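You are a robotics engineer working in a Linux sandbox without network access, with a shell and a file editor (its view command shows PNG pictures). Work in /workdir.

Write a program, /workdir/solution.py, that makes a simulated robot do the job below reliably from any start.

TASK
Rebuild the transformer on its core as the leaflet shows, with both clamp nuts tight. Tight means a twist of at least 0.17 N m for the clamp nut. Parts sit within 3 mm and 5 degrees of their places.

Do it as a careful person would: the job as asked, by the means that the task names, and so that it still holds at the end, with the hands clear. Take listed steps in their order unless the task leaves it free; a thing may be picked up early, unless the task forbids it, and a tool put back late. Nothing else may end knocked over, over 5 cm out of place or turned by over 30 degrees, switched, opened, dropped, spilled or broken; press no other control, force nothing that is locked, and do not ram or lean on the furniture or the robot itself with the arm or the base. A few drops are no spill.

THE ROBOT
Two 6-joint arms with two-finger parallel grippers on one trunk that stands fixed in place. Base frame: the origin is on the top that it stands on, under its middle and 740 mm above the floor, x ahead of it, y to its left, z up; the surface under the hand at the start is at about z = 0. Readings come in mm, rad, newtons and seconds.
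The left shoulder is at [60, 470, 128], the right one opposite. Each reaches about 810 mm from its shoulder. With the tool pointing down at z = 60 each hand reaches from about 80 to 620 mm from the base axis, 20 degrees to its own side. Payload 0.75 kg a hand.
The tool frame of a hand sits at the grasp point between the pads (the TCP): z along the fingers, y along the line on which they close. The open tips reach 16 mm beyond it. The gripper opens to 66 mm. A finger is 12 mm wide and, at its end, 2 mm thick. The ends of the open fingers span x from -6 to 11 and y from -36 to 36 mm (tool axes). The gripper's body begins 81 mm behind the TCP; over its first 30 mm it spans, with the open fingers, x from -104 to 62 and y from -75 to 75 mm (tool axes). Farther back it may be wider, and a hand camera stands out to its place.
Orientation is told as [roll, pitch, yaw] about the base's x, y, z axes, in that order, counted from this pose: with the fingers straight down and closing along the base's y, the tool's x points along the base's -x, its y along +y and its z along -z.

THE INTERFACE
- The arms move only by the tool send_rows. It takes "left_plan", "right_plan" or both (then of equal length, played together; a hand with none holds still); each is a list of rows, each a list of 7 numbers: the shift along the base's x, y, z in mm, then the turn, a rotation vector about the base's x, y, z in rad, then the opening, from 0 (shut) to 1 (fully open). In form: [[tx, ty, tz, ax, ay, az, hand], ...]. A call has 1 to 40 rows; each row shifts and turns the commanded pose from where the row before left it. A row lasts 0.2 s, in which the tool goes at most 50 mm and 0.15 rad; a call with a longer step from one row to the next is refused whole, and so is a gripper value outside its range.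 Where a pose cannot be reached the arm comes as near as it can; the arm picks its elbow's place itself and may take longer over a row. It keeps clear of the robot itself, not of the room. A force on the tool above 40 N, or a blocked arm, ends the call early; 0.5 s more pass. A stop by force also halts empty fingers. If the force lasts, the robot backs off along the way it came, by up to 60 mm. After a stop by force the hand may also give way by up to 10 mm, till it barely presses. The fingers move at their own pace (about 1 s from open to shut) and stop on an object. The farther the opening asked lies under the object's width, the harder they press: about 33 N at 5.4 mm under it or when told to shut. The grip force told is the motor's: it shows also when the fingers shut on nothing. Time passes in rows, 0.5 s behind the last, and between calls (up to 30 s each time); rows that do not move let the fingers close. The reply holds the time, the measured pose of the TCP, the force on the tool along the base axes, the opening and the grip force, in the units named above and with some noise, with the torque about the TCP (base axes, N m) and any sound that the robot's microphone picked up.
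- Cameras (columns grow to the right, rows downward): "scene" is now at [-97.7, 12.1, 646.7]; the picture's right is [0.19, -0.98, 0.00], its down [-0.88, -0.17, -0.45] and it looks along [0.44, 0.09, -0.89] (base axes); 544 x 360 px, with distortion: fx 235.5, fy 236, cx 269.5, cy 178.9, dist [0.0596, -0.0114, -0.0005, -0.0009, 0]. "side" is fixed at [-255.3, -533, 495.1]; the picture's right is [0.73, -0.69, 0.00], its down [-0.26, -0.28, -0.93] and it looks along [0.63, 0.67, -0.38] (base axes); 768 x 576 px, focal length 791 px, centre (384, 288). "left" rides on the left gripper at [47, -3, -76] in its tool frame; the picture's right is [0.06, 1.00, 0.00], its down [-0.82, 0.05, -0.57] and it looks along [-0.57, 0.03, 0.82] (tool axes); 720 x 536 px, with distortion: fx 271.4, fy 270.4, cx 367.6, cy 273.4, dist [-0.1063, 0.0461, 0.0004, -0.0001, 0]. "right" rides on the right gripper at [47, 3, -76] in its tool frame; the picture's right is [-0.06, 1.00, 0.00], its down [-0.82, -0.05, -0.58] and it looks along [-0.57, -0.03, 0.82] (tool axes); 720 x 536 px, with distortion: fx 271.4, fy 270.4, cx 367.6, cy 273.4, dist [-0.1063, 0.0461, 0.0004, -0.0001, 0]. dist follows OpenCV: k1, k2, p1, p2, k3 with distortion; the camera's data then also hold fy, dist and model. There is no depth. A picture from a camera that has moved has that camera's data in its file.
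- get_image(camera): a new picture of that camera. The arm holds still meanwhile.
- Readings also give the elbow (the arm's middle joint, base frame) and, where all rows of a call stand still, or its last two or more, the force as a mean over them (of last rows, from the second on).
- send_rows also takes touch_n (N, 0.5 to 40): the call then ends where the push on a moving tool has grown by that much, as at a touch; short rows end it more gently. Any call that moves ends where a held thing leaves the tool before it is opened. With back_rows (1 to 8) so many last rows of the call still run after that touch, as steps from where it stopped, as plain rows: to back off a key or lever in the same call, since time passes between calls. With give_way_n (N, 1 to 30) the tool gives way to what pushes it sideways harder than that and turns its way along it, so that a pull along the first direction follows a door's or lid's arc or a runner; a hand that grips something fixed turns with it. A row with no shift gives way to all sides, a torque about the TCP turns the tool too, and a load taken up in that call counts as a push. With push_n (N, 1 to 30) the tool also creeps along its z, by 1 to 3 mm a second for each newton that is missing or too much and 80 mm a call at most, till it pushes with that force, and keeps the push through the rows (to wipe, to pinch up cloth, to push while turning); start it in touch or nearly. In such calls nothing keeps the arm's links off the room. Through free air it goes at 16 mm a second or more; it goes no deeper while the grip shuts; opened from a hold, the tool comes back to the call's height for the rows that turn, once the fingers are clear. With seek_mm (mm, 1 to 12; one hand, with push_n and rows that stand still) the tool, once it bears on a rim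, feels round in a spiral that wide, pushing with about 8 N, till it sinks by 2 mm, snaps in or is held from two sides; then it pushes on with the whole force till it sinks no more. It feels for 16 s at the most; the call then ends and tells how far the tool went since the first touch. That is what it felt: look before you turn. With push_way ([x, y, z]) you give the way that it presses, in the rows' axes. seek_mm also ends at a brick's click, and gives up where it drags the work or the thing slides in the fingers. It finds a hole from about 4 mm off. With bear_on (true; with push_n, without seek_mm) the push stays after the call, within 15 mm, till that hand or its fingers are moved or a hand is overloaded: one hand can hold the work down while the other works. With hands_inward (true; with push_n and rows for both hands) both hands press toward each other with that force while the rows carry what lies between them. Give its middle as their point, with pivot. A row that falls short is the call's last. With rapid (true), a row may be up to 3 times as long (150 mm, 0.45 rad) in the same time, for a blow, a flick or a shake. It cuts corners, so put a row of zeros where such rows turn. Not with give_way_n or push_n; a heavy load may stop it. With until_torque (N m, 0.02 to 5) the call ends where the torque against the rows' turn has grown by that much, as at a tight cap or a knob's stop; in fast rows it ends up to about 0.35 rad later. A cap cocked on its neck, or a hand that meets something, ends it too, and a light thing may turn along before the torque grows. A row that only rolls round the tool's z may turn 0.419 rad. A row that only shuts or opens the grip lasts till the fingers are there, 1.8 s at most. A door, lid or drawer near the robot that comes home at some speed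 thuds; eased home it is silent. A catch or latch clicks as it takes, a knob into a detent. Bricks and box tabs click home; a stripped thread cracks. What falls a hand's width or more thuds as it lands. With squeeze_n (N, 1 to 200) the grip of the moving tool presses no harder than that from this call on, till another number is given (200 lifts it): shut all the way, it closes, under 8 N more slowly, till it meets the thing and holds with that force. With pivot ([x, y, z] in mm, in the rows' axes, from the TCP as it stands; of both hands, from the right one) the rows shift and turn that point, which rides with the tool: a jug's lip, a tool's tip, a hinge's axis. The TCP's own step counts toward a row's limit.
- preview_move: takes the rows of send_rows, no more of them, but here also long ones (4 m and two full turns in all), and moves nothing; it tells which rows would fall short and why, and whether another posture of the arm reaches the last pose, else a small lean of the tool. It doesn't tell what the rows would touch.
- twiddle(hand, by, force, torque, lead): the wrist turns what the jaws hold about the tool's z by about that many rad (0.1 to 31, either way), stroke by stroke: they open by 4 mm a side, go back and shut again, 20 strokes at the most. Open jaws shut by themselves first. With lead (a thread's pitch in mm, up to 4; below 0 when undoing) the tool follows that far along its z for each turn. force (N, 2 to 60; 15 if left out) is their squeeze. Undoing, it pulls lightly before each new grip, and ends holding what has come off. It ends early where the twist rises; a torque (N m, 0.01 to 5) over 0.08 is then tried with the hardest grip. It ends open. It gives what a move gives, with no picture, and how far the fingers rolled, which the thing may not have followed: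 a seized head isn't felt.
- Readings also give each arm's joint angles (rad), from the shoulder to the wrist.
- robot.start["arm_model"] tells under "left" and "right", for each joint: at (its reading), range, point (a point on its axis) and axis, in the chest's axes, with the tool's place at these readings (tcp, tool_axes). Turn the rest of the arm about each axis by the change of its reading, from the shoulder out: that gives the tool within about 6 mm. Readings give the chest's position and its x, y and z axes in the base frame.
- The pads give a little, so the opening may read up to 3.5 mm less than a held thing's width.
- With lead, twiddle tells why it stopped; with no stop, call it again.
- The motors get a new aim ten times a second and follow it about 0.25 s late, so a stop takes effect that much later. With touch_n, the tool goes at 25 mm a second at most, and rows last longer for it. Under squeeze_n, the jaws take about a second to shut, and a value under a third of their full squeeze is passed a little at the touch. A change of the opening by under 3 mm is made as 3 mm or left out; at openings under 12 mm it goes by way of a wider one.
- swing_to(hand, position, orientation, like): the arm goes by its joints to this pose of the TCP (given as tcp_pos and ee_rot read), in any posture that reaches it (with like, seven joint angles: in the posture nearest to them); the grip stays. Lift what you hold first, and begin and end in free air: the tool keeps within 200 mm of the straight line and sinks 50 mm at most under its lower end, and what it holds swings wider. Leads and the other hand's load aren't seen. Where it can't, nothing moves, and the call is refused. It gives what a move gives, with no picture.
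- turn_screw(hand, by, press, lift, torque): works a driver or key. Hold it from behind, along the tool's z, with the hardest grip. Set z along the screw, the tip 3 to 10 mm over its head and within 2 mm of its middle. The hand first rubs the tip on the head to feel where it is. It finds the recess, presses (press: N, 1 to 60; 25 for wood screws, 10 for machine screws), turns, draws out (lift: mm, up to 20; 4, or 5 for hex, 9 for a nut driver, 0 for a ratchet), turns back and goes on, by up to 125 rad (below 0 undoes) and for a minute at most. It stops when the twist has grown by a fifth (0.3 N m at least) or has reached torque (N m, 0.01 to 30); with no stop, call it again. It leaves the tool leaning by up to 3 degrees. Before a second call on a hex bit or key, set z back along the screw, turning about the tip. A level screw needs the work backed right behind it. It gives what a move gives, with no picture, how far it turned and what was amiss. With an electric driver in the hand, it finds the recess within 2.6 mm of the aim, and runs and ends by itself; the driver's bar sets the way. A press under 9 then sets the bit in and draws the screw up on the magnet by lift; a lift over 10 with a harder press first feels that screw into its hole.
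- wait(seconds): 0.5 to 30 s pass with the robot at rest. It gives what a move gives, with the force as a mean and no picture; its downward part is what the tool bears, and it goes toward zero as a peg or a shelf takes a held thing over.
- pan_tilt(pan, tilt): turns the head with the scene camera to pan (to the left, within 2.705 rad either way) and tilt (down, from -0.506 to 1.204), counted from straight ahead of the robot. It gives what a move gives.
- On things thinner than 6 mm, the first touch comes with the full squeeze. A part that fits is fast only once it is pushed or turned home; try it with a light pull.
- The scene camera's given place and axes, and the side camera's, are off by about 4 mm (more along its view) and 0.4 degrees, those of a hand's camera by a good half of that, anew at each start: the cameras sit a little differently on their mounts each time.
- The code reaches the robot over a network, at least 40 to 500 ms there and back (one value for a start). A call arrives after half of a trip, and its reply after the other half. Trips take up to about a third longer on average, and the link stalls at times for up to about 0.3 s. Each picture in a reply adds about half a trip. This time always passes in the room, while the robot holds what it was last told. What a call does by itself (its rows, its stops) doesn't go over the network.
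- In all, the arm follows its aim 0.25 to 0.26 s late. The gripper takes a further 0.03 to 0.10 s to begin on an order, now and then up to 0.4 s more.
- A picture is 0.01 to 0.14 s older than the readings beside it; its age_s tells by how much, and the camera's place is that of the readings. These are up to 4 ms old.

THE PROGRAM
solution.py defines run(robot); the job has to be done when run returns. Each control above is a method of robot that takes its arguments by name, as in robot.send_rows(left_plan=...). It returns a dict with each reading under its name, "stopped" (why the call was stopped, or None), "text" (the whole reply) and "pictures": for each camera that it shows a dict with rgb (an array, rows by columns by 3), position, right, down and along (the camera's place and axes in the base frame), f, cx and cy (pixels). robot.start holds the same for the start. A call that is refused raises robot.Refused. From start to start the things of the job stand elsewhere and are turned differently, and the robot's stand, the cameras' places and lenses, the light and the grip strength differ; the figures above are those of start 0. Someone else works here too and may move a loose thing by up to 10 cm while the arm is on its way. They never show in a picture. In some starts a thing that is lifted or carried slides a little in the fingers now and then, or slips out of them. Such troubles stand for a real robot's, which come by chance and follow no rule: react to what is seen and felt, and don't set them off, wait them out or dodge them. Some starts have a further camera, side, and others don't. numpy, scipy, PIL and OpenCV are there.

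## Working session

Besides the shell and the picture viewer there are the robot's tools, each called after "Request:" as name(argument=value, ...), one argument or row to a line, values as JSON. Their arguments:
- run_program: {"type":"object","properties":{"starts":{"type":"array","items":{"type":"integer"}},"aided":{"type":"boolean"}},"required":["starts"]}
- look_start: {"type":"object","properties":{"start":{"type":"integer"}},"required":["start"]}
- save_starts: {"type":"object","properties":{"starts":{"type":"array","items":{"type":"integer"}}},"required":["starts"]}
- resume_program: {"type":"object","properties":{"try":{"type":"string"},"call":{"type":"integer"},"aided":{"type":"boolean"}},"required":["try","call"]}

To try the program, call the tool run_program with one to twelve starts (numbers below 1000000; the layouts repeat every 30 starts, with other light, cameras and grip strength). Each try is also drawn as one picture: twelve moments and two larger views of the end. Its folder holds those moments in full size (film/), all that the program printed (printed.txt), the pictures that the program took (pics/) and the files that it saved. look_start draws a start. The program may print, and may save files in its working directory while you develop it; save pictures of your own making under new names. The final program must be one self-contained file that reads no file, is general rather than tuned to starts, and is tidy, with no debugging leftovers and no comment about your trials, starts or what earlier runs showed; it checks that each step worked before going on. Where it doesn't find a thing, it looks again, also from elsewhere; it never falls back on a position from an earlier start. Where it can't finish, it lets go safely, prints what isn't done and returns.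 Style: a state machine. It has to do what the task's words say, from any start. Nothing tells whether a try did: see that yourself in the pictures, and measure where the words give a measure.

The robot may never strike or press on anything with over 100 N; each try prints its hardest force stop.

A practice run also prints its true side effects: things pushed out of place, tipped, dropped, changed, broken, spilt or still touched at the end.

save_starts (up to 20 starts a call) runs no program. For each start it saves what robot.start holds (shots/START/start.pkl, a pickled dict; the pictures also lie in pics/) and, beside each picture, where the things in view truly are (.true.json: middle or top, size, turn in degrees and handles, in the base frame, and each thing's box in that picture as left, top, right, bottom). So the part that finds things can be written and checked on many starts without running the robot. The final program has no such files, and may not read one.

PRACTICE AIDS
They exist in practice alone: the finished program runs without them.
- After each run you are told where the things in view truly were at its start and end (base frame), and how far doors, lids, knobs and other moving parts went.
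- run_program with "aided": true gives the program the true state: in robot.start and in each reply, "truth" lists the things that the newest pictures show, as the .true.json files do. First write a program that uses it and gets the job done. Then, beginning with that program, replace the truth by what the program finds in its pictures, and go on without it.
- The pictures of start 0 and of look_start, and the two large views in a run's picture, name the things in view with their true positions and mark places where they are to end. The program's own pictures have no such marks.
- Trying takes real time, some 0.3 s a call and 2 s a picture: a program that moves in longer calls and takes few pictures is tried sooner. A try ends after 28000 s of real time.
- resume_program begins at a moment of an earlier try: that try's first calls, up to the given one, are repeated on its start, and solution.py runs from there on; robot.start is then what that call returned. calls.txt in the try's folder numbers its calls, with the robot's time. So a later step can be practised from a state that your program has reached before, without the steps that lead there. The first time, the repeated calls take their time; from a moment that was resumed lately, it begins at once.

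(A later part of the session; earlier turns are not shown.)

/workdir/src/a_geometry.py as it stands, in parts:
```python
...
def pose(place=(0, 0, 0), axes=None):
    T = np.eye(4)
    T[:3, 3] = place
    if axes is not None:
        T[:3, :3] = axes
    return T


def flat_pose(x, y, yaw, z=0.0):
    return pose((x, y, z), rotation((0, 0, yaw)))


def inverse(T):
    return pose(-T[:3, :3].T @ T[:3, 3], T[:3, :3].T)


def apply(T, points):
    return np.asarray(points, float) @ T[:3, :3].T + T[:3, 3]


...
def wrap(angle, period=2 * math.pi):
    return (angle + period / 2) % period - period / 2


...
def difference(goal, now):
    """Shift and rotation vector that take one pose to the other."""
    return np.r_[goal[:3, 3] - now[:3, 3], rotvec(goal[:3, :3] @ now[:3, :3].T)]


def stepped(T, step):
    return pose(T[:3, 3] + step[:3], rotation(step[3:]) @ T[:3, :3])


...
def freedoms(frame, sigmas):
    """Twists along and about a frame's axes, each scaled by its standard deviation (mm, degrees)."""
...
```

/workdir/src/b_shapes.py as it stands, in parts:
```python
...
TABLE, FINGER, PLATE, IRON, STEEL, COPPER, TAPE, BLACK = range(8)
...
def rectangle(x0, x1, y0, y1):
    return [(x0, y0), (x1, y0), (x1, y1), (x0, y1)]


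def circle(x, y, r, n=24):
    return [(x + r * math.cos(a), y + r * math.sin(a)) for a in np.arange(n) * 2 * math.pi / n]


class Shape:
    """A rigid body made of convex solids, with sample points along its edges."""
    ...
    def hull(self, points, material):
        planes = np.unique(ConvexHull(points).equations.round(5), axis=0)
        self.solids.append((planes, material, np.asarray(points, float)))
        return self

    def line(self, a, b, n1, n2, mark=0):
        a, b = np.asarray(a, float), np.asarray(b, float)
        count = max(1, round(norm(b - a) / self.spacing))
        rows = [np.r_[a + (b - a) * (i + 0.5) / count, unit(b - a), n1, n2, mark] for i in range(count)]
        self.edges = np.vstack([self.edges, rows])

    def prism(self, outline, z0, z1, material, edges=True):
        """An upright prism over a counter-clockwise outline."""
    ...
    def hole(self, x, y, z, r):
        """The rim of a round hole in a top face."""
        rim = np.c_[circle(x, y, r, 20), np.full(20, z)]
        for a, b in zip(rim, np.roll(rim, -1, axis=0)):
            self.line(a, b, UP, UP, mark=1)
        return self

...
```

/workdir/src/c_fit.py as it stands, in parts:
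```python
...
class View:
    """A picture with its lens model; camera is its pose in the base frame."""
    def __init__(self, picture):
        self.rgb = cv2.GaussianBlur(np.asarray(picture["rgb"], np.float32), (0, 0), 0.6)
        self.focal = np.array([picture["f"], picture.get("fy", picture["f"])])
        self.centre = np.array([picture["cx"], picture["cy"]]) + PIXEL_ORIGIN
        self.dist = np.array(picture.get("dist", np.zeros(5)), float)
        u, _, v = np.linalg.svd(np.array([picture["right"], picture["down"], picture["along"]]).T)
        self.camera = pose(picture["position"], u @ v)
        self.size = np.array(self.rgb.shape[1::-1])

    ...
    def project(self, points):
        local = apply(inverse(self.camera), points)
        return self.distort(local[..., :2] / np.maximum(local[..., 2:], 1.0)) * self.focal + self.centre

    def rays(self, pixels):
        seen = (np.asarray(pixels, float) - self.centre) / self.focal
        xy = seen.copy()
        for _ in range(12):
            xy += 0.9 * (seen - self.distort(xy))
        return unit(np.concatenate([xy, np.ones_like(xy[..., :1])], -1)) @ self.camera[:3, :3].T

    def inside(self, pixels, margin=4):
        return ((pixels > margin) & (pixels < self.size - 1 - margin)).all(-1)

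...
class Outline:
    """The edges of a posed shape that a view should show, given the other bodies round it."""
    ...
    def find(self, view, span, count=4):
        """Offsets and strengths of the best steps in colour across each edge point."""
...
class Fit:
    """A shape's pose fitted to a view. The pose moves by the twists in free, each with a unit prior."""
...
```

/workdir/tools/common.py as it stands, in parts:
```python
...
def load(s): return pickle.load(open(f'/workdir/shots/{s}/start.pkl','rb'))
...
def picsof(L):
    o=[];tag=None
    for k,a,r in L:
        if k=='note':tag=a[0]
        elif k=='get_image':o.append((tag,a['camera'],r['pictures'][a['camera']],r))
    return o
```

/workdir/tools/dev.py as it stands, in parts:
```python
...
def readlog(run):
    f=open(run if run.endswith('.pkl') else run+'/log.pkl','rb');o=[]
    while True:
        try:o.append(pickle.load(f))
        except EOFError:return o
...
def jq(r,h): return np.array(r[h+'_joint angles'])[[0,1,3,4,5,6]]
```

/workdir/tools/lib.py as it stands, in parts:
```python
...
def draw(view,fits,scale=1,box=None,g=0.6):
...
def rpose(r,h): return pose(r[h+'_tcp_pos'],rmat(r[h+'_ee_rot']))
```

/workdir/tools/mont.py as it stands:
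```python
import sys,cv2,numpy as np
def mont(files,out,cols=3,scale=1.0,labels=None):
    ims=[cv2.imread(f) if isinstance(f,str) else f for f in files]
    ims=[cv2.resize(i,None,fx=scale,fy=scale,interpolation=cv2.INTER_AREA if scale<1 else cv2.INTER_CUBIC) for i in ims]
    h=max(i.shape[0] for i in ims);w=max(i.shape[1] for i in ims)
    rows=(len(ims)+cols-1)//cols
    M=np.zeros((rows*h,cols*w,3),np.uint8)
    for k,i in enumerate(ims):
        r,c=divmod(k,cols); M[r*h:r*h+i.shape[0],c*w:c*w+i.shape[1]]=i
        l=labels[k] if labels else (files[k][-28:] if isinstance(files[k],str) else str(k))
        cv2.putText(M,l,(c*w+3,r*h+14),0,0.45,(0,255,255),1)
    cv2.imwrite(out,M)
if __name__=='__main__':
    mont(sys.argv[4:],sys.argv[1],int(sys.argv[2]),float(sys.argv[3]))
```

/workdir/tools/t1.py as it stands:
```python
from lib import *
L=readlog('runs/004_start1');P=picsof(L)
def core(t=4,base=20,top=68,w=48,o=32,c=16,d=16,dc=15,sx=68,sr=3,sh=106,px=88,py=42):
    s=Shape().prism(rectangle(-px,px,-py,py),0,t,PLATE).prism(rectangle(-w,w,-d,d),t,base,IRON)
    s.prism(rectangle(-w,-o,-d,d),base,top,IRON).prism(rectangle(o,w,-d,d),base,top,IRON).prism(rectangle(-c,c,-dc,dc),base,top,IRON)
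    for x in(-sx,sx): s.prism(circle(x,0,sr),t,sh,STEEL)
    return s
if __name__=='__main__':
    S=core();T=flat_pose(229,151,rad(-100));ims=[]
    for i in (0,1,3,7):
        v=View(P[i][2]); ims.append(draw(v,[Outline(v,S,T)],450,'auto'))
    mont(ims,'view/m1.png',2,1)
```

View /workdir/view/m1.png

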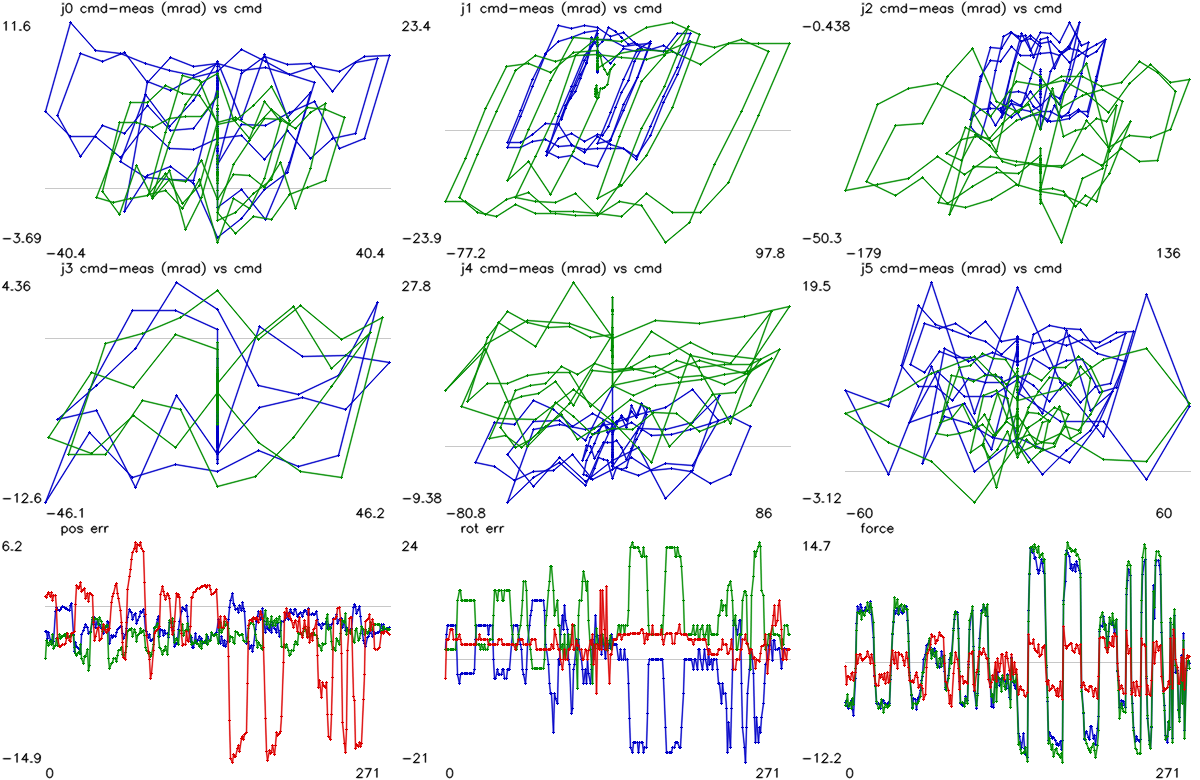

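View /workdir/view/m2.png

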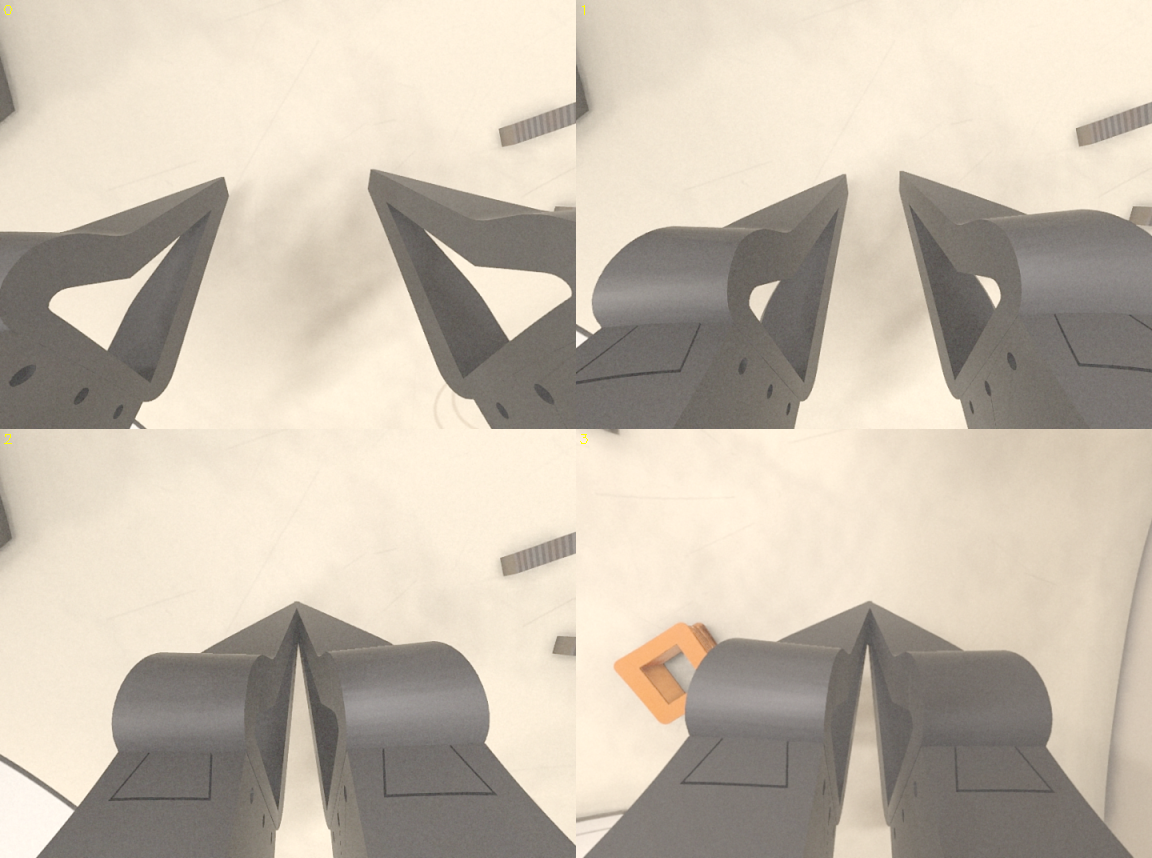

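```bash
cd /workdir; cat > tools/t3.py <<'E'
from lib import *
L=readlog('runs/005_start1');P=picsof(L)
h='right'
last=[r for k,a,r in L if k=='send_rows']
def mount(st,h):
    v=View(st['pictures'][h]);return inverse(rpose(st,h))@v.camera
for s in (0,1,2,3):
    st=load(s)
    for h in('left','right'):
        M=mount(st,h);p=st['pictures'][h];print(s,h,M[:3,3].round(1),M[:3,:3].T.round(3).tolist(),p['f'],p['fy'],p['cx'],p['cy'],p['dist'][:2])
M=mount(L[0][2],'right');v=View(P[0][2]);v.camera=M
def tri(obs):
    A=np.zeros((3,3));b=np.zeros(3)
    for (u,w),op,side in obs:
        d=v.rays(np.array([[u,w]])/0.8)[0];o=M[:3,3]-[0,side*op/2,0]
        if side<0: d=d*[1,-1,1];o=o*[1,-1,1]
        Q=np.eye(3)-np.outer(d,d);A+=Q;b+=Q@o
    return np.linalg.solve(A,b).round(1)
print('tip near',tri([((224,177),66,-1),((371,170),66,1),((270,174),24,-1),((325,171),24,1)]))
print('tip far',tri([((228,195),66,-1),((368,189),66,1),((271,192),24,-1),((324,190),24,1)]))
print('far base',tri([((166,388),66,-1),((445,383),66,1),((234,392),24,-1),((372,390),24,1)]))
print('hole bottom',tri([((150,383),66,-1),((463,378),66,1),((227,383),24,-1),((381,380),24,1)]))
print('cyl inner top',tri([((75,235),66,-1),((530,216),66,1),((182,229),24,-1),((410,220),24,1),((260,227),0,-1),((335,224),0,1)]))
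print('cyl outer top',tri([((85,228),24,-1),((510,210),24,1),((153,225),0,-1),((437,213),0,1)]))
print('cyl outer low',tri([((25,332),24,-1),((119,323),0,-1),((484,314),0,1)]))
print('hole corner',tri([((130,278),66,-1),((475,265),66,1),((203,280),24,-1),((383,271),24,1)]))
print('hole left',tri([((49,303),66,-1),((571,290),66,1),((173,300),24,-1),((424,293),24,1)]))
for n,ob in(('outer line',[((80,233),66,-1),((147,227),24,-1),((203,224),0,-1),((560,215),66,1),((450,215),24,1),((392,215),0,1)]),):print(n,tri(ob))
L=readlog('runs/005_start1');st=L[0][2];h='right';cmd=rpose(st,h);on=0
for k,a,r in L[1:]:
    if k=='note' and a[0]=='hyst':on=1
    if k=='send_rows' and h+'_plan' in a:
        for row in a[h+'_plan']:cmd=stepped(cmd,np.array(row[:6]))
    if on and k in('send_rows','wait'):
        on+=1
        if on<24 or k=='wait':print(cmd[:3,3],(rpose(r,h)[:3,3]-cmd[:3,3]).round(1),r[h+'_ee_rot'],jq(r,h))
E
python3 tools/t3.py
```

```text
0 left [ 47.1  -3.6 -76.2] [[0.059, 0.998, -0.0], [-0.816, 0.048, -0.576], [-0.575, 0.034, 0.817]] 271.4 270.4 367.6 273.4 [-0.1063  0.0461]
0 right [ 46.2   2.5 -75.4] [[-0.06, 0.998, -0.0], [-0.815, -0.049, -0.577], [-0.576, -0.035, 0.817]] 271.4 270.4 367.6 273.4 [-0.1063  0.0461]
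1 left [ 46.4  -3.6 -76.1] [[0.06, 0.998, -0.001], [-0.816, 0.048, -0.577], [-0.576, 0.035, 0.817]] 271.4 270.4 367.6 273.4 [-0.1063  0.0461]
1 right [ 46.6   3.1 -75.4] [[-0.058, 0.998, 0.001], [-0.816, -0.047, -0.576], [-0.575, -0.034, 0.817]] 271.4 270.4 367.6 273.4 [-0.1063  0.0461]
2 left [ 47.1  -2.1 -75.9] [[0.059, 0.998, -0.003], [-0.816, 0.047, -0.576], [-0.575, 0.036, 0.817]] 271.4 270.4 367.6 273.4 [-0.1063  0.0461]
2 right [ 47.4   2.7 -75.5] [[-0.059, 0.998, -0.002], [-0.815, -0.049, -0.577], [-0.576, -0.033, 0.816]] 271.4 270.4 367.6 273.4 [-0.1063  0.0461]
3 left [ 46.5  -2.1 -76.1] [[0.061, 0.998, -0.001], [-0.817, 0.05, -0.575], [-0.573, 0.036, 0.818]] 271.4 270.4 367.6 273.4 [-0.1063  0.0461]
3 right [ 47.8   3.1 -75.4] [[-0.057, 0.998, 0.001], [-0.817, -0.046, -0.575], [-0.574, -0.033, 0.818]] 271.4 270.4 367.6 273.4 [-0.1063  0.0461]
tip near [ 7.   0.7 16.9]
tip far [-3.1  1.  17.8]
far base [-29.6   8.5 -55. ]
hole bottom [-20.7   8.8 -55.8]
cyl inner top [ 25.3   6.6 -47.2]
cyl outer top [ 26.2  24.5 -46.6]
cyl outer low [ 15.4  28.7 -58.5]
hole corner [  6.1   9.8 -41.5]
hole left [ 17.5   8.1 -55.7]
outer line [ 19.6  20.7 -38.4]
[ 330. -200.  130.] [-2.4 -5.   1. ] [0.002, 0.002, -0.004] [0.778 0.105 1.77  0.003 1.269 0.78 ]
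[ 333. -200.  130.] [-2.4 -3.2  0.9] [0.005, 0.002, 0.004] [0.775 0.113 1.758 0.007 1.269 0.768]
[ 336. -200.  130.] [-3.1 -3.4  1.2] [0.007, 0.002, 0.004] [0.77  0.117 1.752 0.007 1.271 0.763]
[ 339. -200.  130.] [-2.5 -3.7  1.4] [0.007, 0.002, 0.004] [0.764 0.124 1.742 0.007 1.272 0.756]
[ 342. -200.  130.] [-3.2 -3.3  1. ] [0.007, 0.002, 0.006] [0.759 0.131 1.735 0.007 1.274 0.752]
[ 345. -200.  130.] [-3.2 -3.6  1.4] [0.007, 0.002, 0.006] [0.754 0.136 1.726 0.007 1.278 0.747]
[ 348. -200.  130.] [-3.5 -2.7  0.6] [0.007, 0.002, 0.006] [0.75  0.145 1.716 0.007 1.279 0.744]
[ 351. -200.  130.] [-3.3 -4.   1.1] [0.007, 0.002, 0.004] [0.744 0.15  1.709 0.007 1.281 0.737]
[ 348. -200.  130.] [-0.5 -3.7  1.1] [0.007, 0.002, 0.004] [0.744 0.15  1.709 0.007 1.283 0.738]
[ 345. -200.  130.] [-0.1 -3.1 -0.3] [0.004, 0.005, 0.004] [0.749 0.15  1.712 0.007 1.281 0.742]
[ 342. -200.  130.] [-0.3 -3.7 -3.1] [-0.003, 0.012, 0.004] [0.754 0.15  1.724 0.007 1.281 0.747]
[ 339. -200.  130.] [-0.4 -2.7 -3.8] [-0.005, 0.014, 0.005] [0.761 0.147 1.731 0.007 1.278 0.754]
[ 336. -200.  130.] [-0.3 -3.1 -3.8] [-0.003, 0.014, 0.004] [0.766 0.138 1.74  0.007 1.276 0.759]
[ 333. -200.  130.] [-0.1 -2.9 -3.7] [-0.003, 0.012, 0.003] [0.771 0.133 1.749 0.007 1.272 0.764]
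[ 330. -200.  130.] [-0.  -2.9 -3.6] [-0.003, 0.012, 0.003] [0.777 0.126 1.758 0.007 1.271 0.77 ]
[ 327. -200.  130.] [-0.1 -2.7 -3.6] [-0.003, 0.012, 0.003] [0.782 0.119 1.766 0.007 1.269 0.775]
[ 324. -200.  130.] [-0.2 -2.9 -3.5] [-0.003, 0.012, 0.003] [0.789 0.112 1.775 0.007 1.267 0.78 ]
[ 321. -200.  130.] [-0.2 -2.6 -3.1] [-0.003, 0.012, 0.003] [0.794 0.105 1.782 0.007 1.265 0.787]
[ 318. -200.  130.] [-0.3 -3.  -2.6] [-0.003, 0.012, 0.003] [0.799 0.098 1.792 0.007 1.265 0.794]
[ 315. -200.  130.] [-0.4 -2.9 -3.2] [-0.003, 0.012, 0.003] [0.806 0.091 1.801 0.007 1.262 0.799]
[ 312. -200.  130.] [ 0.1 -2.9 -3.3] [-0.003, 0.012, 0.003] [0.81  0.086 1.808 0.007 1.26  0.803]
[ 309. -200.  130.] [ 0.3 -2.7 -2.6] [-0.003, 0.012, 0.003] [0.817 0.08  1.813 0.007 1.258 0.81 ]
[ 330. -200.  130.] [-2.7 -2.8  1.4] [0.003, 0.004, 0.004] [0.784 0.108 1.763 0.005 1.272 0.777]
[ 330. -200.  130.] [-2.6 -2.7  1.5] [0.003, 0.004, 0.004] [0.782 0.108 1.763 0.005 1.272 0.777]
[ 330. -200.  130.] [-2.5 -2.7  1.6] [0.003, 0.004, 0.004] [0.782 0.108 1.761 0.005 1.272 0.777]
[420. -70. 130.] [-1.2 -3.5 -2. ] [0.0, 0.007, 0.005] [0.834 0.684 0.871 0.005 1.592 0.827]
[423. -70. 130.] [-3.3 -2.3 -1.5] [0.0, 0.007, 0.005] [0.834 0.691 0.855 0.005 1.599 0.827]
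[426. -70. 130.] [-3.5 -1.5 -0.9] [0.002, 0.005, 0.005] [0.831 0.705 0.831 0.005 1.611 0.826]
[429. -70. 130.] [-2.9 -2.5 -2. ] [0.0, 0.007, 0.004] [0.826 0.716 0.815 0.005 1.618 0.82 ]
[432. -70. 130.] [-3.7 -2.1 -2. ] [0.0, 0.007, 0.005] [0.822 0.724 0.798 0.005 1.625 0.817]
[435. -70. 130.] [-3.2 -1.4 -0.9] [0.002, 0.005, 0.005] [0.819 0.742 0.764 0.005 1.641 0.812]
[438. -70. 130.] [-3.8 -1.8 -1.1] [0.0, 0.007, 0.005] [0.815 0.752 0.745 0.005 1.649 0.808]
[441. -70. 130.] [-3.3 -1.5 -1.5] [0.0, 0.007, 0.005] [0.812 0.768 0.717 0.005 1.663 0.805]
[438. -70. 130.] [-1.2 -2.1 -4.8] [-0.005, 0.01, 0.005] [0.81  0.766 0.73  0.005 1.656 0.805]
[435. -70. 130.] [ -0.1  -3.3 -10.9] [-0.012, 0.019, 0.005] [0.812 0.766 0.752 0.005 1.646 0.806]
[432. -70. 130.] [  0.6  -2.9 -14.6] [-0.018, 0.023, 0.005] [0.815 0.764 0.768 0.005 1.639 0.808]
[429. -70. 130.] [  1.3  -3.  -14.9] [-0.019, 0.024, 0.005] [0.819 0.754 0.787 0.005 1.63  0.813]
[426. -70. 130.] [  0.3  -3.4 -14.2] [-0.017, 0.023, 0.005] [0.824 0.737 0.817 0.005 1.618 0.817]
[423. -70. 130.] [  0.1  -3.5 -14.4] [-0.017, 0.023, 0.005] [0.827 0.724 0.84  0.005 1.606 0.822]
[420. -70. 130.] [ -0.3  -2.4 -14.4] [-0.017, 0.023, 0.005] [0.833 0.717 0.853 0.005 1.6   0.827]
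[417. -70. 130.] [ -0.2  -2.5 -13.6] [-0.017, 0.023, 0.005] [0.838 0.703 0.874 0.005 1.592 0.833]
[414. -70. 130.] [ -0.6  -2.7 -13.3] [-0.019, 0.023, 0.005] [0.841 0.693 0.892 0.005 1.587 0.836]
[411. -70. 130.] [  0.1  -2.8 -13.9] [-0.017, 0.022, 0.005] [0.845 0.684 0.908 0.005 1.576 0.84 ]
[408. -70. 130.] [ -0.4  -2.7 -12.6] [-0.017, 0.021, 0.006] [0.85  0.674 0.925 0.005 1.571 0.843]
[405. -70. 130.] [  0.4  -2.7 -12.5] [-0.017, 0.021, 0.006] [0.853 0.665 0.939 0.005 1.564 0.846]
[402. -70. 130.] [ -0.2  -3.2 -12.7] [-0.019, 0.023, 0.005] [0.857 0.654 0.96  0.005 1.557 0.852]
[399. -70. 130.] [ -0.5  -3.3 -12.3] [-0.018, 0.021, 0.003] [0.862 0.642 0.979 0.005 1.548 0.857]
[420. -70. 130.] [-2.1 -2.2 -2.5] [0.002, 0.007, 0.002] [0.836 0.684 0.873 0.007 1.588 0.834]
[420. -70. 130.] [-2.1 -2.2 -2.6] [0.002, 0.005, 0.002] [0.836 0.684 0.873 0.007 1.588 0.834]
[420. -70. 130.] [-2.  -2.2 -2.7] [0.002, 0.005, 0.002] [0.836 0.684 0.873 0.005 1.588 0.834]
```

```bash
cd /workdir; cat >> src/b_shapes.py <<'E'
def finger_shape(opening):
    """Both fingers in the tool frame."""
    blade = [(7, 0, 17), (-4, 0, 17), (7, 2, 17), (-4, 2, 17),
             (23, 6, -45), (-28, 7, -50), (21, 23, -43), (-26, 23, -50)]
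    root = [(x, y, z) for x, z in ((27, -46), (29, -54), (16, -64), (0, -81), (-31, -81), (-31, -52), (18, -42))
            for y in (6, 29)]
    shape = Shape()
    for side in (1, -1):
        for points in (blade, root):
            shape.hull((np.array(points, float) + (0, opening / 2, 0)) * (1, side, 1), FINGER)
    return shape


E
cat >> src/c_fit.py <<'E'
def edge_distances(view):
    """For 16 directions, each pixel's distance to the nearest step in colour that brightens that way."""
    image = np.log(cv2.GaussianBlur(view.rgb, (0, 0), 0.9) + 20)
    dx, dy = (np.int16(cv2.Sobel(image, cv2.CV_32F, *d) * 1000) for d in ((1, 0), (0, 1)))
    edges = cv2.Canny(dx, dy, 60, 130, L2gradient=True) > 0
    angle = np.arctan2(dy.sum(2), dx.sum(2))
    return np.array([cv2.distanceTransform(np.uint8(~(edges & (abs(wrap(angle - k * math.pi / 8)) < 0.33))),
                                           cv2.DIST_L2, 3) for k in range(16)])


def search(view, shape, T, free, others=(), attached=(), tries=3):
    """The best Fit over the whole prior: a swarm of poses is annealed, and its best few are refined."""
    outline = Outline(view, shape, T, [*others, *((s, T @ P) for s, P in attached)])
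    if len(outline) < 12:
        return Fit(view, shape, T, free, others, attached)
    if view.distances is None:
        view.distances = edge_distances(view)
    random = np.random.default_rng(len(outline))
    weight = np.where(outline.sign != 0, 1.0, 0.3)
    chosen = random.choice(len(outline), min(len(outline), 140), replace=False, p=weight / weight.sum())
    points, sign = apply(T, outline.local[chosen]), outline.sign[chosen]
    ahead = view.rays(outline.pixels[chosen] + outline.along[chosen])
    ahead = view.camera[:3, 3] + ahead * norm(points - view.camera[:3, 3], axis=1, keepdims=True)

    def rate(swarm, blur):
        twists = swarm @ free
        v, w = twists[:, :3], twists[:, 3:]
        turn = Rotation.from_rotvec(w).as_matrix().transpose(0, 2, 1)
        shift = (v + np.cross(w, v) / 2 + np.cross(w, np.cross(w, v)) / 6)[:, None]
        pixels = view.project(points @ turn + shift)
        along = view.project(ahead @ turn + shift) - pixels
        way = np.rint(np.arctan2(along[..., 0], -along[..., 1]) * 8 / math.pi).astype(int)
        u, r = np.clip(np.rint(pixels), 0, view.size - 1).astype(int).transpose(2, 0, 1)
        distance = np.minimum(np.where(sign >= 0, view.distances[way % 16, r, u], 99),
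                              np.where(sign <= 0, view.distances[(way + 8) % 16, r, u], 99))
        match = np.where(view.inside(pixels), 1 / (1 + (distance / blur) ** 2), 0.25)
        return np.average(match, 1, weight[chosen]) - 0.003 * (swarm ** 2).sum(1)

    moved = points + 1e-2 * (free[:, None, :3] + np.cross(free[:, None, 3:], points))
    J = (view.project(moved) - view.project(points)).reshape(len(free), -1) / 1e-2
    metric = J @ J.T / len(points)
    swarm = random.normal(size=(3000, len(free))) * 1.2
    swarm[0] = 0
    for blur in (6, 4, 3, 2, 1.5):
        parents = swarm[np.argsort(-rate(swarm, blur))[:40]]
        spread = np.linalg.cholesky(np.linalg.inv(metric / (0.5 * blur) ** 2 + 4 * np.eye(len(free))))
        swarm = np.vstack([parents, np.repeat(parents, 15, 0) + random.normal(size=(600, len(free))) @ spread.T])
    starts = []
    for a in swarm[np.argsort(-rate(swarm, 1.5))[:200]]:
        if len(starts) < tries and all((a - b) @ metric @ (a - b) > 9 for b in starts):
            starts.append(a)
    fits = [Fit(view, shape, T, free, others, attached, a, spans=(5, 3, 2.5)) for a in starts]
    return max(fits, key=lambda fit: fit.score - 0.002 * fit.amounts @ fit.amounts)


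E
sed -i 's/        self.size = np.array(self.rgb.shape\[1::-1\])/&\n        self.distances = None/' src/c_fit.py
cat > tools/ba.py <<'E'
from lib import *
def adjust(make,par,keys,items,iters=4,span=3,fixed_prior=3.0,verbose=True):
    """items: list of dict(view,T,free,others,a). Refines shape parameters and poses."""
    for it in range(iters):
        S=make(**par);Sd=[make(**{**par,k:par[k]+1e-3}) for k in keys]
        from scipy.spatial import cKDTree
        ok=[len(s.edges)==len(S.edges) for s in Sd]
        Sd=[s if o else make(**{**par,k:par[k]-1e-3}) for s,o,k in zip(Sd,ok,keys)]
        dP=np.array([(s.edges[:,:3]-S.edges[:,:3])/(1e-3 if o else -1e-3) for s,o in zip(Sd,ok)])
        tree=cKDTree(S.edges[:,:3]);H=np.eye(len(keys))/fixed_prior**2;g=np.zeros(len(keys));res=[]
        for m in items:
            f=Fit(m['view'],S,m['T'],m['free'],m['others'],start=m['a'],spans=(span,span));m['a']=f.amounts;m['fit']=f
            v=m['view'];o=Outline(v,S,f.pose,m['others']);place,st=o.find(v,span)
            w=st*np.exp(-0.5*(place/(span/2.5))**2);w/=w.sum(1,keepdims=True)+0.15
            X=apply(f.pose,o.local);idx=tree.query(o.local)[1];fr=m['free']
            J=((v.project(X+1e-2*(fr[:,None,:3]+np.cross(fr[:,None,3:],X)))-o.pixels)*o.across).sum(2).T/1e-2
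            K=((v.project(X+1e-2*dP[:,idx]@f.pose[:3,:3].T)-o.pixels)*o.across).sum(2).T/1e-2
            W=w.sum(1)*0.3;e=(w*place).sum(1)*0.3
            A=(J.T*W)@J+np.eye(len(fr));B=(J.T*W)@K
            H+=(K.T*W)@K-B.T@np.linalg.solve(A,B);g+=K.T@e-B.T@np.linalg.solve(A,J.T@e-f.amounts)
            res.append(np.sqrt((w*place**2).sum()/w.sum()))
        d=np.linalg.solve(H,g)*1.3
        for k,x in zip(keys,d):par[k]+=x
        if verbose and it==iters-1:
            sd=np.sqrt(np.diag(np.linalg.inv(H)))
            print({k:(round(float(par[k]),2),round(float(s),2)) for k,s in zip(keys,sd)},'rms',np.mean(res).round(2),'score',np.round([m['fit'].score for m in items],2))
    return par
def item(st,pic,h,T,S,opening=66,hand=(7,7,7,4,4,4),obj=(1,1,0,0,0,1)):
    v=View(pic);M=inverse(rpose(st,h))@View(st['pictures'][h]).camera;tool=v.camera@inverse(M)
    free=np.vstack([freedoms(tool,hand),freedoms(T,obj)]);others=[(finger_shape(opening),tool)]
    f=search(v,S,T,free,others)
    return dict(view=v,T=T,free=free,others=others,a=f.amounts,fit=f,tool=tool)
E
cat > tools/t4.py <<'E'
from ba import *
from t1 import core
L=readlog('runs/004_start1');P=picsof(L);st=L[0][2]
par=dict(t=4,base=20,top=68,w=48,o=32,c=16,d=16,dc=15,sx=68,sr=3,sh=106,px=88,py=42)
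T=flat_pose(229,151,rad(-100));t0=time.time()
items=[item(st,P[i][2],'left',T,core(**par)) for i in range(14)];print(time.time()-t0)
keys=[k for k in par if k not in('px',)]
adjust(core,par,keys,items,3,6);adjust(core,par,keys,items,4,3);adjust(core,par,keys,items,4,2)
for m in items:
    true=T@inverse(m['fit'].pose)@m['tool'];d=difference(true,m['tool']);print(m['tool'][:3,3].round(0),d[:3].round(1),np.degrees(d[3:]).round(1))
mont([draw(m['view'],[m['fit']],400,'auto') for m in [items[i] for i in(1,2,3,4,8,11)]],'view/m1.png',3,1)
E
python3 tools/t4.py
```

```text
9.199579238891602
{'t': (5.47, 0.2), 'base': (21.66, 0.26), 'top': (70.02, 0.22), 'w': (47.66, 0.06), 'o': (32.23, 0.05), 'c': (15.8, 0.04), 'd': (15.33, 0.03), 'dc': (15.17, 0.04), 'sx': (67.88, 0.08), 'sr': (2.57, 0.02), 'sh': (104.79, 0.23), 'py': (41.99, 0.04)} rms 1.54 score [0.66 0.59 0.66 0.66 0.6  0.63 0.7  0.65 0.58 0.67 0.67 0.62 0.63 0.68]
{'t': (6.5, 0.21), 'base': (22.62, 0.26), 'top': (70.76, 0.23), 'w': (47.76, 0.06), 'o': (32.25, 0.05), 'c': (15.77, 0.04), 'd': (16.0, 0.03), 'dc': (16.12, 0.04), 'sx': (68.05, 0.08), 'sr': (2.86, 0.02), 'sh': (105.16, 0.24), 'py': (41.98, 0.04)} rms 0.65 score [0.73 0.75 0.75 0.71 0.71 0.73 0.79 0.79 0.76 0.82 0.77 0.71 0.69 0.79]
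{'t': (6.7, 0.21), 'base': (22.9, 0.27), 'top': (70.86, 0.23), 'w': (47.79, 0.06), 'o': (32.15, 0.05), 'c': (15.81, 0.04), 'd': (16.04, 0.04), 'dc': (16.11, 0.05), 'sx': (68.13, 0.08), 'sr': (2.91, 0.02), 'sh': (104.93, 0.24), 'py': (41.97, 0.04)} rms 0.46 score [0.73 0.77 0.75 0.75 0.7  0.73 0.79 0.79 0.76 0.82 0.78 0.71 0.71 0.79]
[230. 152. 160.] [ 9.3 11.6 -2.4] [ 4.5  0.2 -2.4]
[230. 152. 107.] [ 9.1 11.6 -2.6] [ 4.6  0.2 -2.6]
[169. 153.  86.] [11.1 12.8 -2.4] [ 4.5 -0.1 -2.9]
[138. 153.  67.] [16.9 11.1 -0.8] [ 4.5 -2.3 -1.7]
[229. 152. 167.] [ 9.5 11.7 -2.9] [ 4.3  0.1 -2.3]
[183. 190. 137.] [12.1 11.8 -3.8] [ 4.8 -0.3 -2.1]
[229. 152. 167.] [10.1 12.  -2.9] [ 4.   0.2 -2.2]
[230. 152. 126.] [ 9.7 11.4 -2.5] [ 4.1  0.3 -2.5]
[229. 152.  96.] [10.  10.8 -2.3] [ 4.5  0.4 -2.7]
[234. 182. 147.] [ 9.6 10.8 -2.8] [ 4.3  0.6 -2.4]
[220.  94. 145.] [10.5 10.7 -2.6] [ 4.5 -0.1 -2.4]
[251. 171. 154.] [ 9.   9.9 -2.6] [ 4.3  0.7 -2.3]
[204. 136. 156.] [10.  11.5 -2.4] [ 4.7 -0.3 -2.3]
[229. 149. 159.] [ 9.3 11.5 -2.3] [ 4.4  0.3 -2.2]
```

View /workdir/view/m1.png

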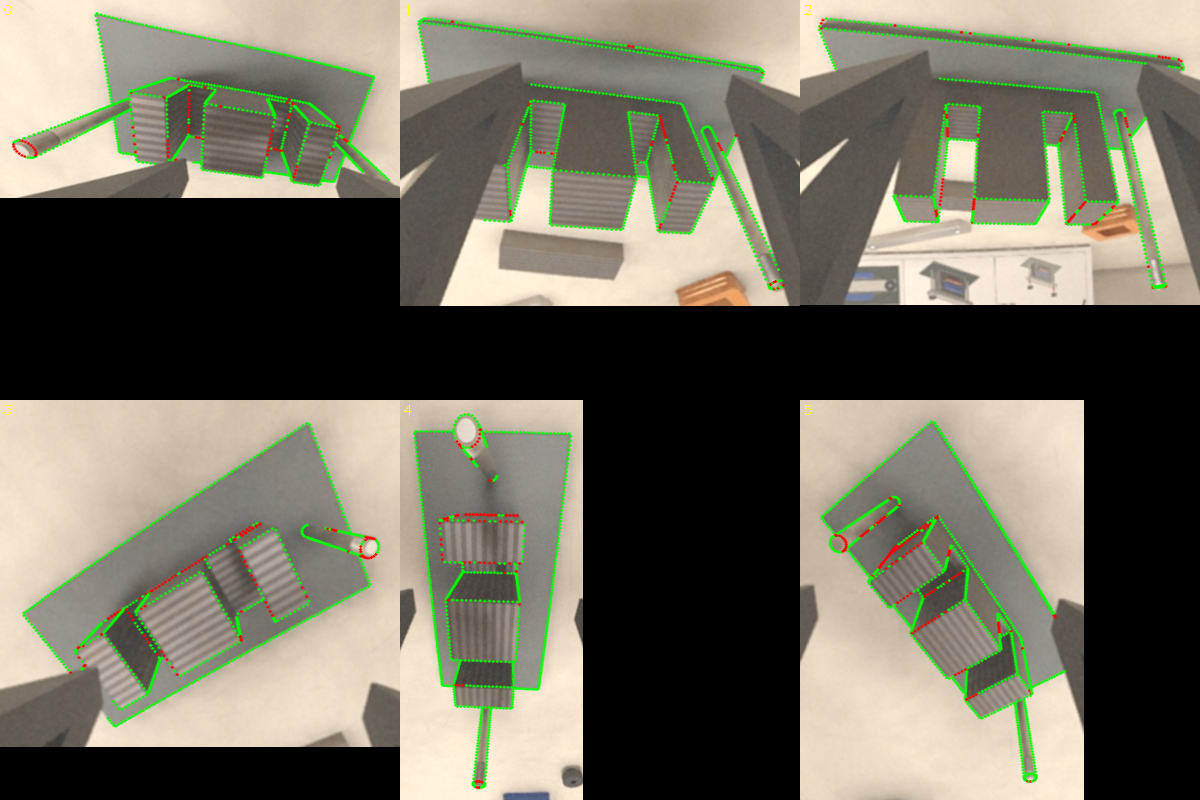

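```bash
cd /workdir; cat > tools/t5.py <<'E'
from ba import *
L=readlog('runs/004_start1');P=picsof(L);st=L[0][2]
def winding(mat=COPPER,a=31,b=29,ha=17,hb=17,r=5,h=19,fl=1.5,inset=1.5):
    s=Shape()
    for z0,z1,k in((0,fl,0),(fl,h-fl,inset),(h-fl,h,0)):
        arc=[(a-k-r+r*math.cos(t),b-k-r+r*math.sin(t)) for t in np.linspace(0,math.pi/2,5)]
        end=[(ha,k-b)]+[(x,-y) for x,y in arc[::-1]]+arc+[(ha,b-k)]
        for sg in(1,-1):
            s.prism(np.array(end)*sg,z0,z1,mat).prism(np.array(rectangle(-ha,ha,hb,b-k))*sg,z0,z1,mat)
    return s
def box(a,b,h,mat=IRON): return Shape(1.0).prism(rectangle(-a,a,-b,b),0,h,mat)
def bar(a=80,b=12,h=10,x=68,r=4,r2=5):
    s=Shape().prism(rectangle(-a,a,-b,b),0,h,STEEL)
    for sg in(1,-1): s.hole(sg*x,0,h-1,r).hole(sg*x,0,h,r2)
    return s
def nut(r=12,h=14,ri=2.6): return Shape(1).prism(circle(0,0,r),0,h,BLACK).hole(0,0,h,ri)
def core(tip=2.2,zc=105,sh=106,sr=3,top=70,t=6,base=22):
    s=Shape().prism(rectangle(-88,88,-42,42),0,t,PLATE).prism(rectangle(-48,48,-16,16),t,base,IRON)
    for a,b in((-48,-32),(-16,16),(32,48)):s.prism(rectangle(a,b,-16,16),base,top,IRON)
    for x in(-68,68): s.prism(circle(x,0,sr),t,zc,STEEL).prism(circle(x,0,tip),zc,sh,STEEL)
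    return s
if __name__=='__main__':
    ims=[]
    def run(make,par,keys,T,idx,show):
        items=[item(st,P[i][2],P[i][1],T,make(**par),hand=(9,9,7,4,4,4)) for i in idx]
        adjust(make,par,keys,items,3,4,verbose=False);adjust(make,par,keys,items,5,2.5)
        for m in items:
            true=T@inverse(m['fit'].pose)@m['tool'];d=difference(true,m['tool']);print('   ',m['tool'][:3,3].round(0),d[:3].round(1),np.degrees(d[3:]).round(1))
        ims.extend(draw(items[k]['view'],[items[k]['fit']],300,'auto') for k in show)
    run(winding,dict(mat=COPPER,a=31,b=29,ha=17,hb=17,r=5,h=19,inset=1.5),['b','ha','hb','r','h','inset'],flat_pose(452,261,rad(-57)),[18,19,20,21,1],[1,3])
    run(winding,dict(mat=TAPE,a=31,b=29,ha=17,hb=17,r=5,h=19,inset=1.5),['b','ha','hb','r','h','inset'],flat_pose(228,-154,rad(176)),[22,23,24,25,27],[3,4])
    run(box,dict(a=48,b=16,h=16),['b','h'],flat_pose(361,118,rad(75)),[14,15,16,17,10,11,1,2],[4])
    run(box,dict(a=7,b=20,h=9),['a','h'],flat_pose(406,-157,rad(158)),[28,29,30,31],[1])
    run(bar,dict(a=80,b=12,h=10,x=68,r=4,r2=5),['b','h','x','r','r2'],flat_pose(484,21,rad(116)),[32,33,34,15,14,10],[1,3])
    run(nut,dict(r=12,h=14,ri=2.6),['h','ri'],flat_pose(287,-83,0),[26,27,25],[1])
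    run(core,dict(tip=2.2,zc=105,sh=106,sr=3,top=70,t=6,base=22),['tip','zc','sh','sr','top','base'],flat_pose(229,151,rad(-100)),range(14),[])
    mont(ims,'view/m1.png',5,1)
E
time python3 tools/t5.py
```

```text
Traceback (most recent call last):
  File "/workdir/tools/t5.py", line 30, in <module>
    run(winding,dict(mat=COPPER,a=31,b=29,ha=17,hb=17,r=5,h=19,inset=1.5),['b','ha','hb','r','h','inset'],flat_pose(452,261,rad(-57)),[18,19,20,21,1],[1,3])
    ~~~^^^^^^^^^^^^^^^^^^^^^^^^^^^^^^^^^^^^^^^^^^^^^^^^^^^^^^^^^^^^^^^^^^^^^^^^^^^^^^^^^^^^^^^^^^^^^^^^^^^^^^^^^^^^^^^^^^^^^^^^^^^^^^^^^^^^^^^^^^^^^^^^^^^^^
  File "/workdir/tools/t5.py", line 26, in run
    adjust(make,par,keys,items,3,4,verbose=False);adjust(make,par,keys,items,5,2.5)
    ~~~~~~^^^^^^^^^^^^^^^^^^^^^^^^^^^^^^^^^^^^^^^
  File "/workdir/tools/ba.py", line 9, in adjust
    dP=np.array([(s.edges[:,:3]-S.edges[:,:3])/(1e-3 if o else -1e-3) for s,o in zip(Sd,ok)])
                  ~~~~~~~~~~~~~^~~~~~~~~~~~~~
ValueError: operands could not be broadcast together with shapes (1676,3) (1680,3) 

real	0m4.344s
user	0m3.911s
sys	0m0.469s
```

View /workdir/view/m1.png

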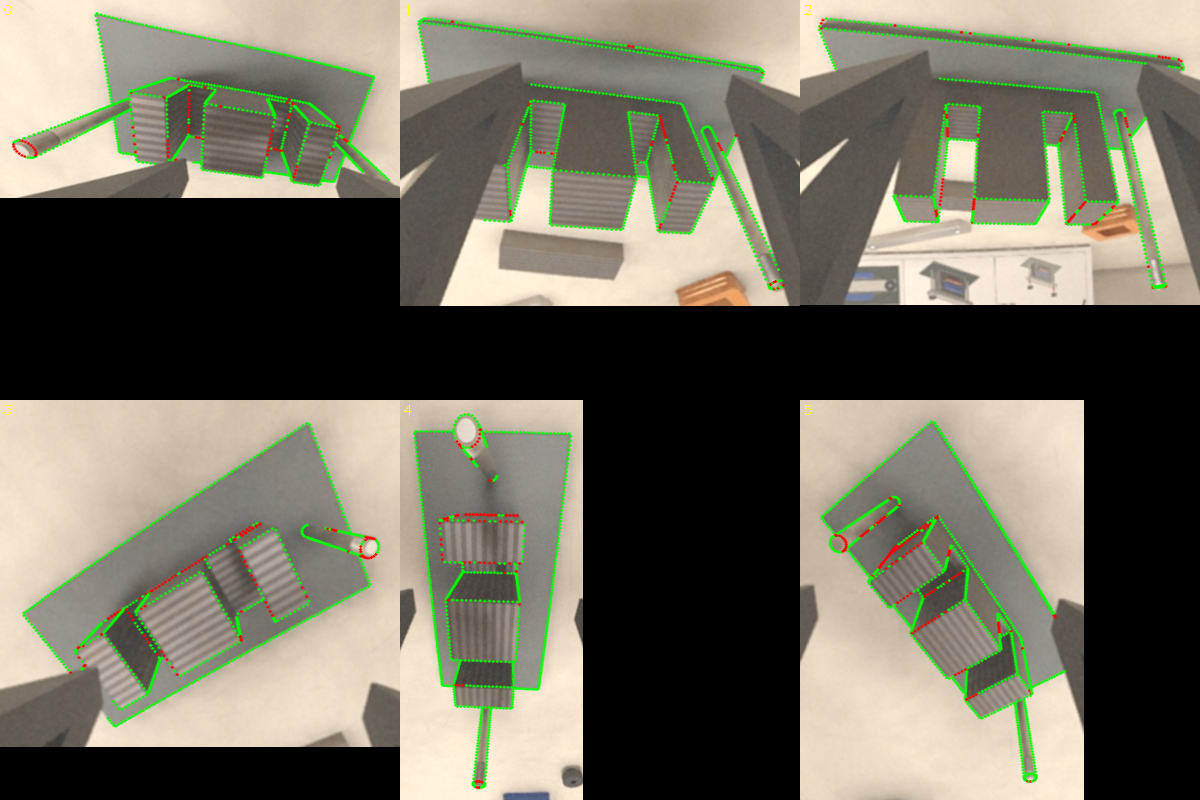

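```bash
cd /workdir; sed -i 's|count = max(1, round(norm(b - a) / self.spacing))|count = max(1, int(norm(b - a) / self.spacing + 0.4321))|' src/b_shapes.py; time python3 tools/t5.py
```

```text
{'b': (29.28, 0.13), 'ha': (16.8, 0.12), 'hb': (16.68, 0.08), 'r': (6.75, 0.44), 'h': (20.16, 0.43), 'inset': (1.04, 0.24)} rms 0.66 score [0.47 0.41 0.43 0.35 0.72]
    [451. 262.  95.] [ 6.5  7.5 -1.2] [ 2.5  5.6 -2. ]
    [452. 262.  56.] [5.4 5.1 9. ] [ 4.2  7.9 -2.5]
    [452. 263.  96.] [-1.4  6.  -1.1] [ 4.   0.3 -1.6]
    [452. 263.  57.] [-1.8  4.3 -0.9] [ 4.   1.9 -1.5]
    [230. 152. 107.] [ 7.3  6.9 -5.2] [ 5.2 -0.5 -1.5]
{'b': (28.81, 0.08), 'ha': (16.85, 0.06), 'hb': (16.75, 0.06), 'r': (5.78, 0.25), 'h': (18.67, 0.28), 'inset': (0.5, 0.08)} rms 0.58 score [0.69 0.64 0.76 0.75 0.68]
    [ 226. -157.   96.] [-7.8 -3.6  0.9] [ 6.3  1.9 -2.5]
    [ 226. -158.   56.] [-6.6  1.   1.6] [ 3.   1.9 -3.4]
    [ 228. -156.   97.] [-7.9  3.   1.4] [ 3.5  1.  -3.1]
    [ 228. -157.   57.] [-5.7  3.2  1.5] [ 3.2  1.3 -3.6]
    [286. -85.  46.] [-5.2  0.8  2.2] [ 2.8  2.5 -2.9]
{'b': (15.99, 0.05), 'h': (15.85, 0.23)} rms 0.26 score [0.66 0.76 0.68 0.69 0.9  0.83 0.89 0.86]
    [361. 118.  91.] [2.5 5.1 6.4] [ 4.   1.1 -2.1]
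    [360. 119.  51.] [ 4.6 10.3 -2.8] [ 4.3  0.5 -2.3]
    [360. 119.  90.] [ 5.   9.9 -3.1] [ 4.6  1.  -2.1]
    [359. 119.  50.] [ 5.  10.6 -3.2] [ 4.5  1.1 -2.3]
    [220.  94. 145.] [ 9.9 10.3 -3.1] [ 4.7 -0.  -2.1]
    [251. 171. 154.] [ 8.4  9.7 -2.4] [ 4.5  0.8 -2.2]
    [230. 152. 107.] [ 7.9  8.9 -1.2] [ 5.4  0.7 -1.7]
    [169. 153.  86.] [10.7 11.  -0.5] [ 5.   0.3 -2.2]
{'a': (7.17, 0.07), 'h': (8.87, 0.61)} rms 0.23 score [0.84 0.78 0.81 0.8 ]
    [ 405. -158.   85.] [-3.8  2.7  1.6] [ 2.5  2.1 -2.4]
    [ 405. -157.   46.] [-3.9  1.3  1.4] [ 2.9  1.9 -2.5]
    [ 405. -160.   85.] [-3.4  3.2  1.7] [ 3.1  0.8 -2.2]
    [ 404. -161.   44.] [-2.4  3.1  2.2] [ 2.2  1.1 -2.5]Traceback (most recent call last):
  File "/workdir/tools/t5.py", line 34, in <module>
    run(bar,dict(a=80,b=12,h=10,x=68,r=4,r2=5),['b','h','x','r','r2'],flat_pose(484,21,rad(116)),[32,33,34,15,14,10],[1,3])
    ~~~^^^^^^^^^^^^^^^^^^^^^^^^^^^^^^^^^^^^^^^^^^^^^^^^^^^^^^^^^^^^^^^^^^^^^^^^^^^^^^^^^^^^^^^^^^^^^^^^^^^^^^^^^^^^^^^^^^^^
  File "/workdir/tools/t5.py", line 25, in run
    items=[item(st,P[i][2],P[i][1],T,make(**par),hand=(9,9,7,4,4,4)) for i in idx]
           ~~~~^^^^^^^^^^^^^^^^^^^^^^^^^^^^^^^^^^^^^^^^^^^^^^^^^^^^^
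  File "/workdir/tools/ba.py", line 29, in item
    v=View(pic);M=inverse(rpose(st,h))@View(st['pictures'][h]).camera;tool=v.camera@inverse(M)
                          ~~~~~^^^^^^
  File "/workdir/tools/lib.py", line 28, in rpose
    def rpose(r,h): return pose(r[h+'_tcp_pos'],rmat(r[h+'_ee_rot']))
                                ~^^^^^^^^^^^^^^
KeyError: 'side_tcp_pos'

real	0m23.555s
user	0m22.781s
sys	0m0.665s
```

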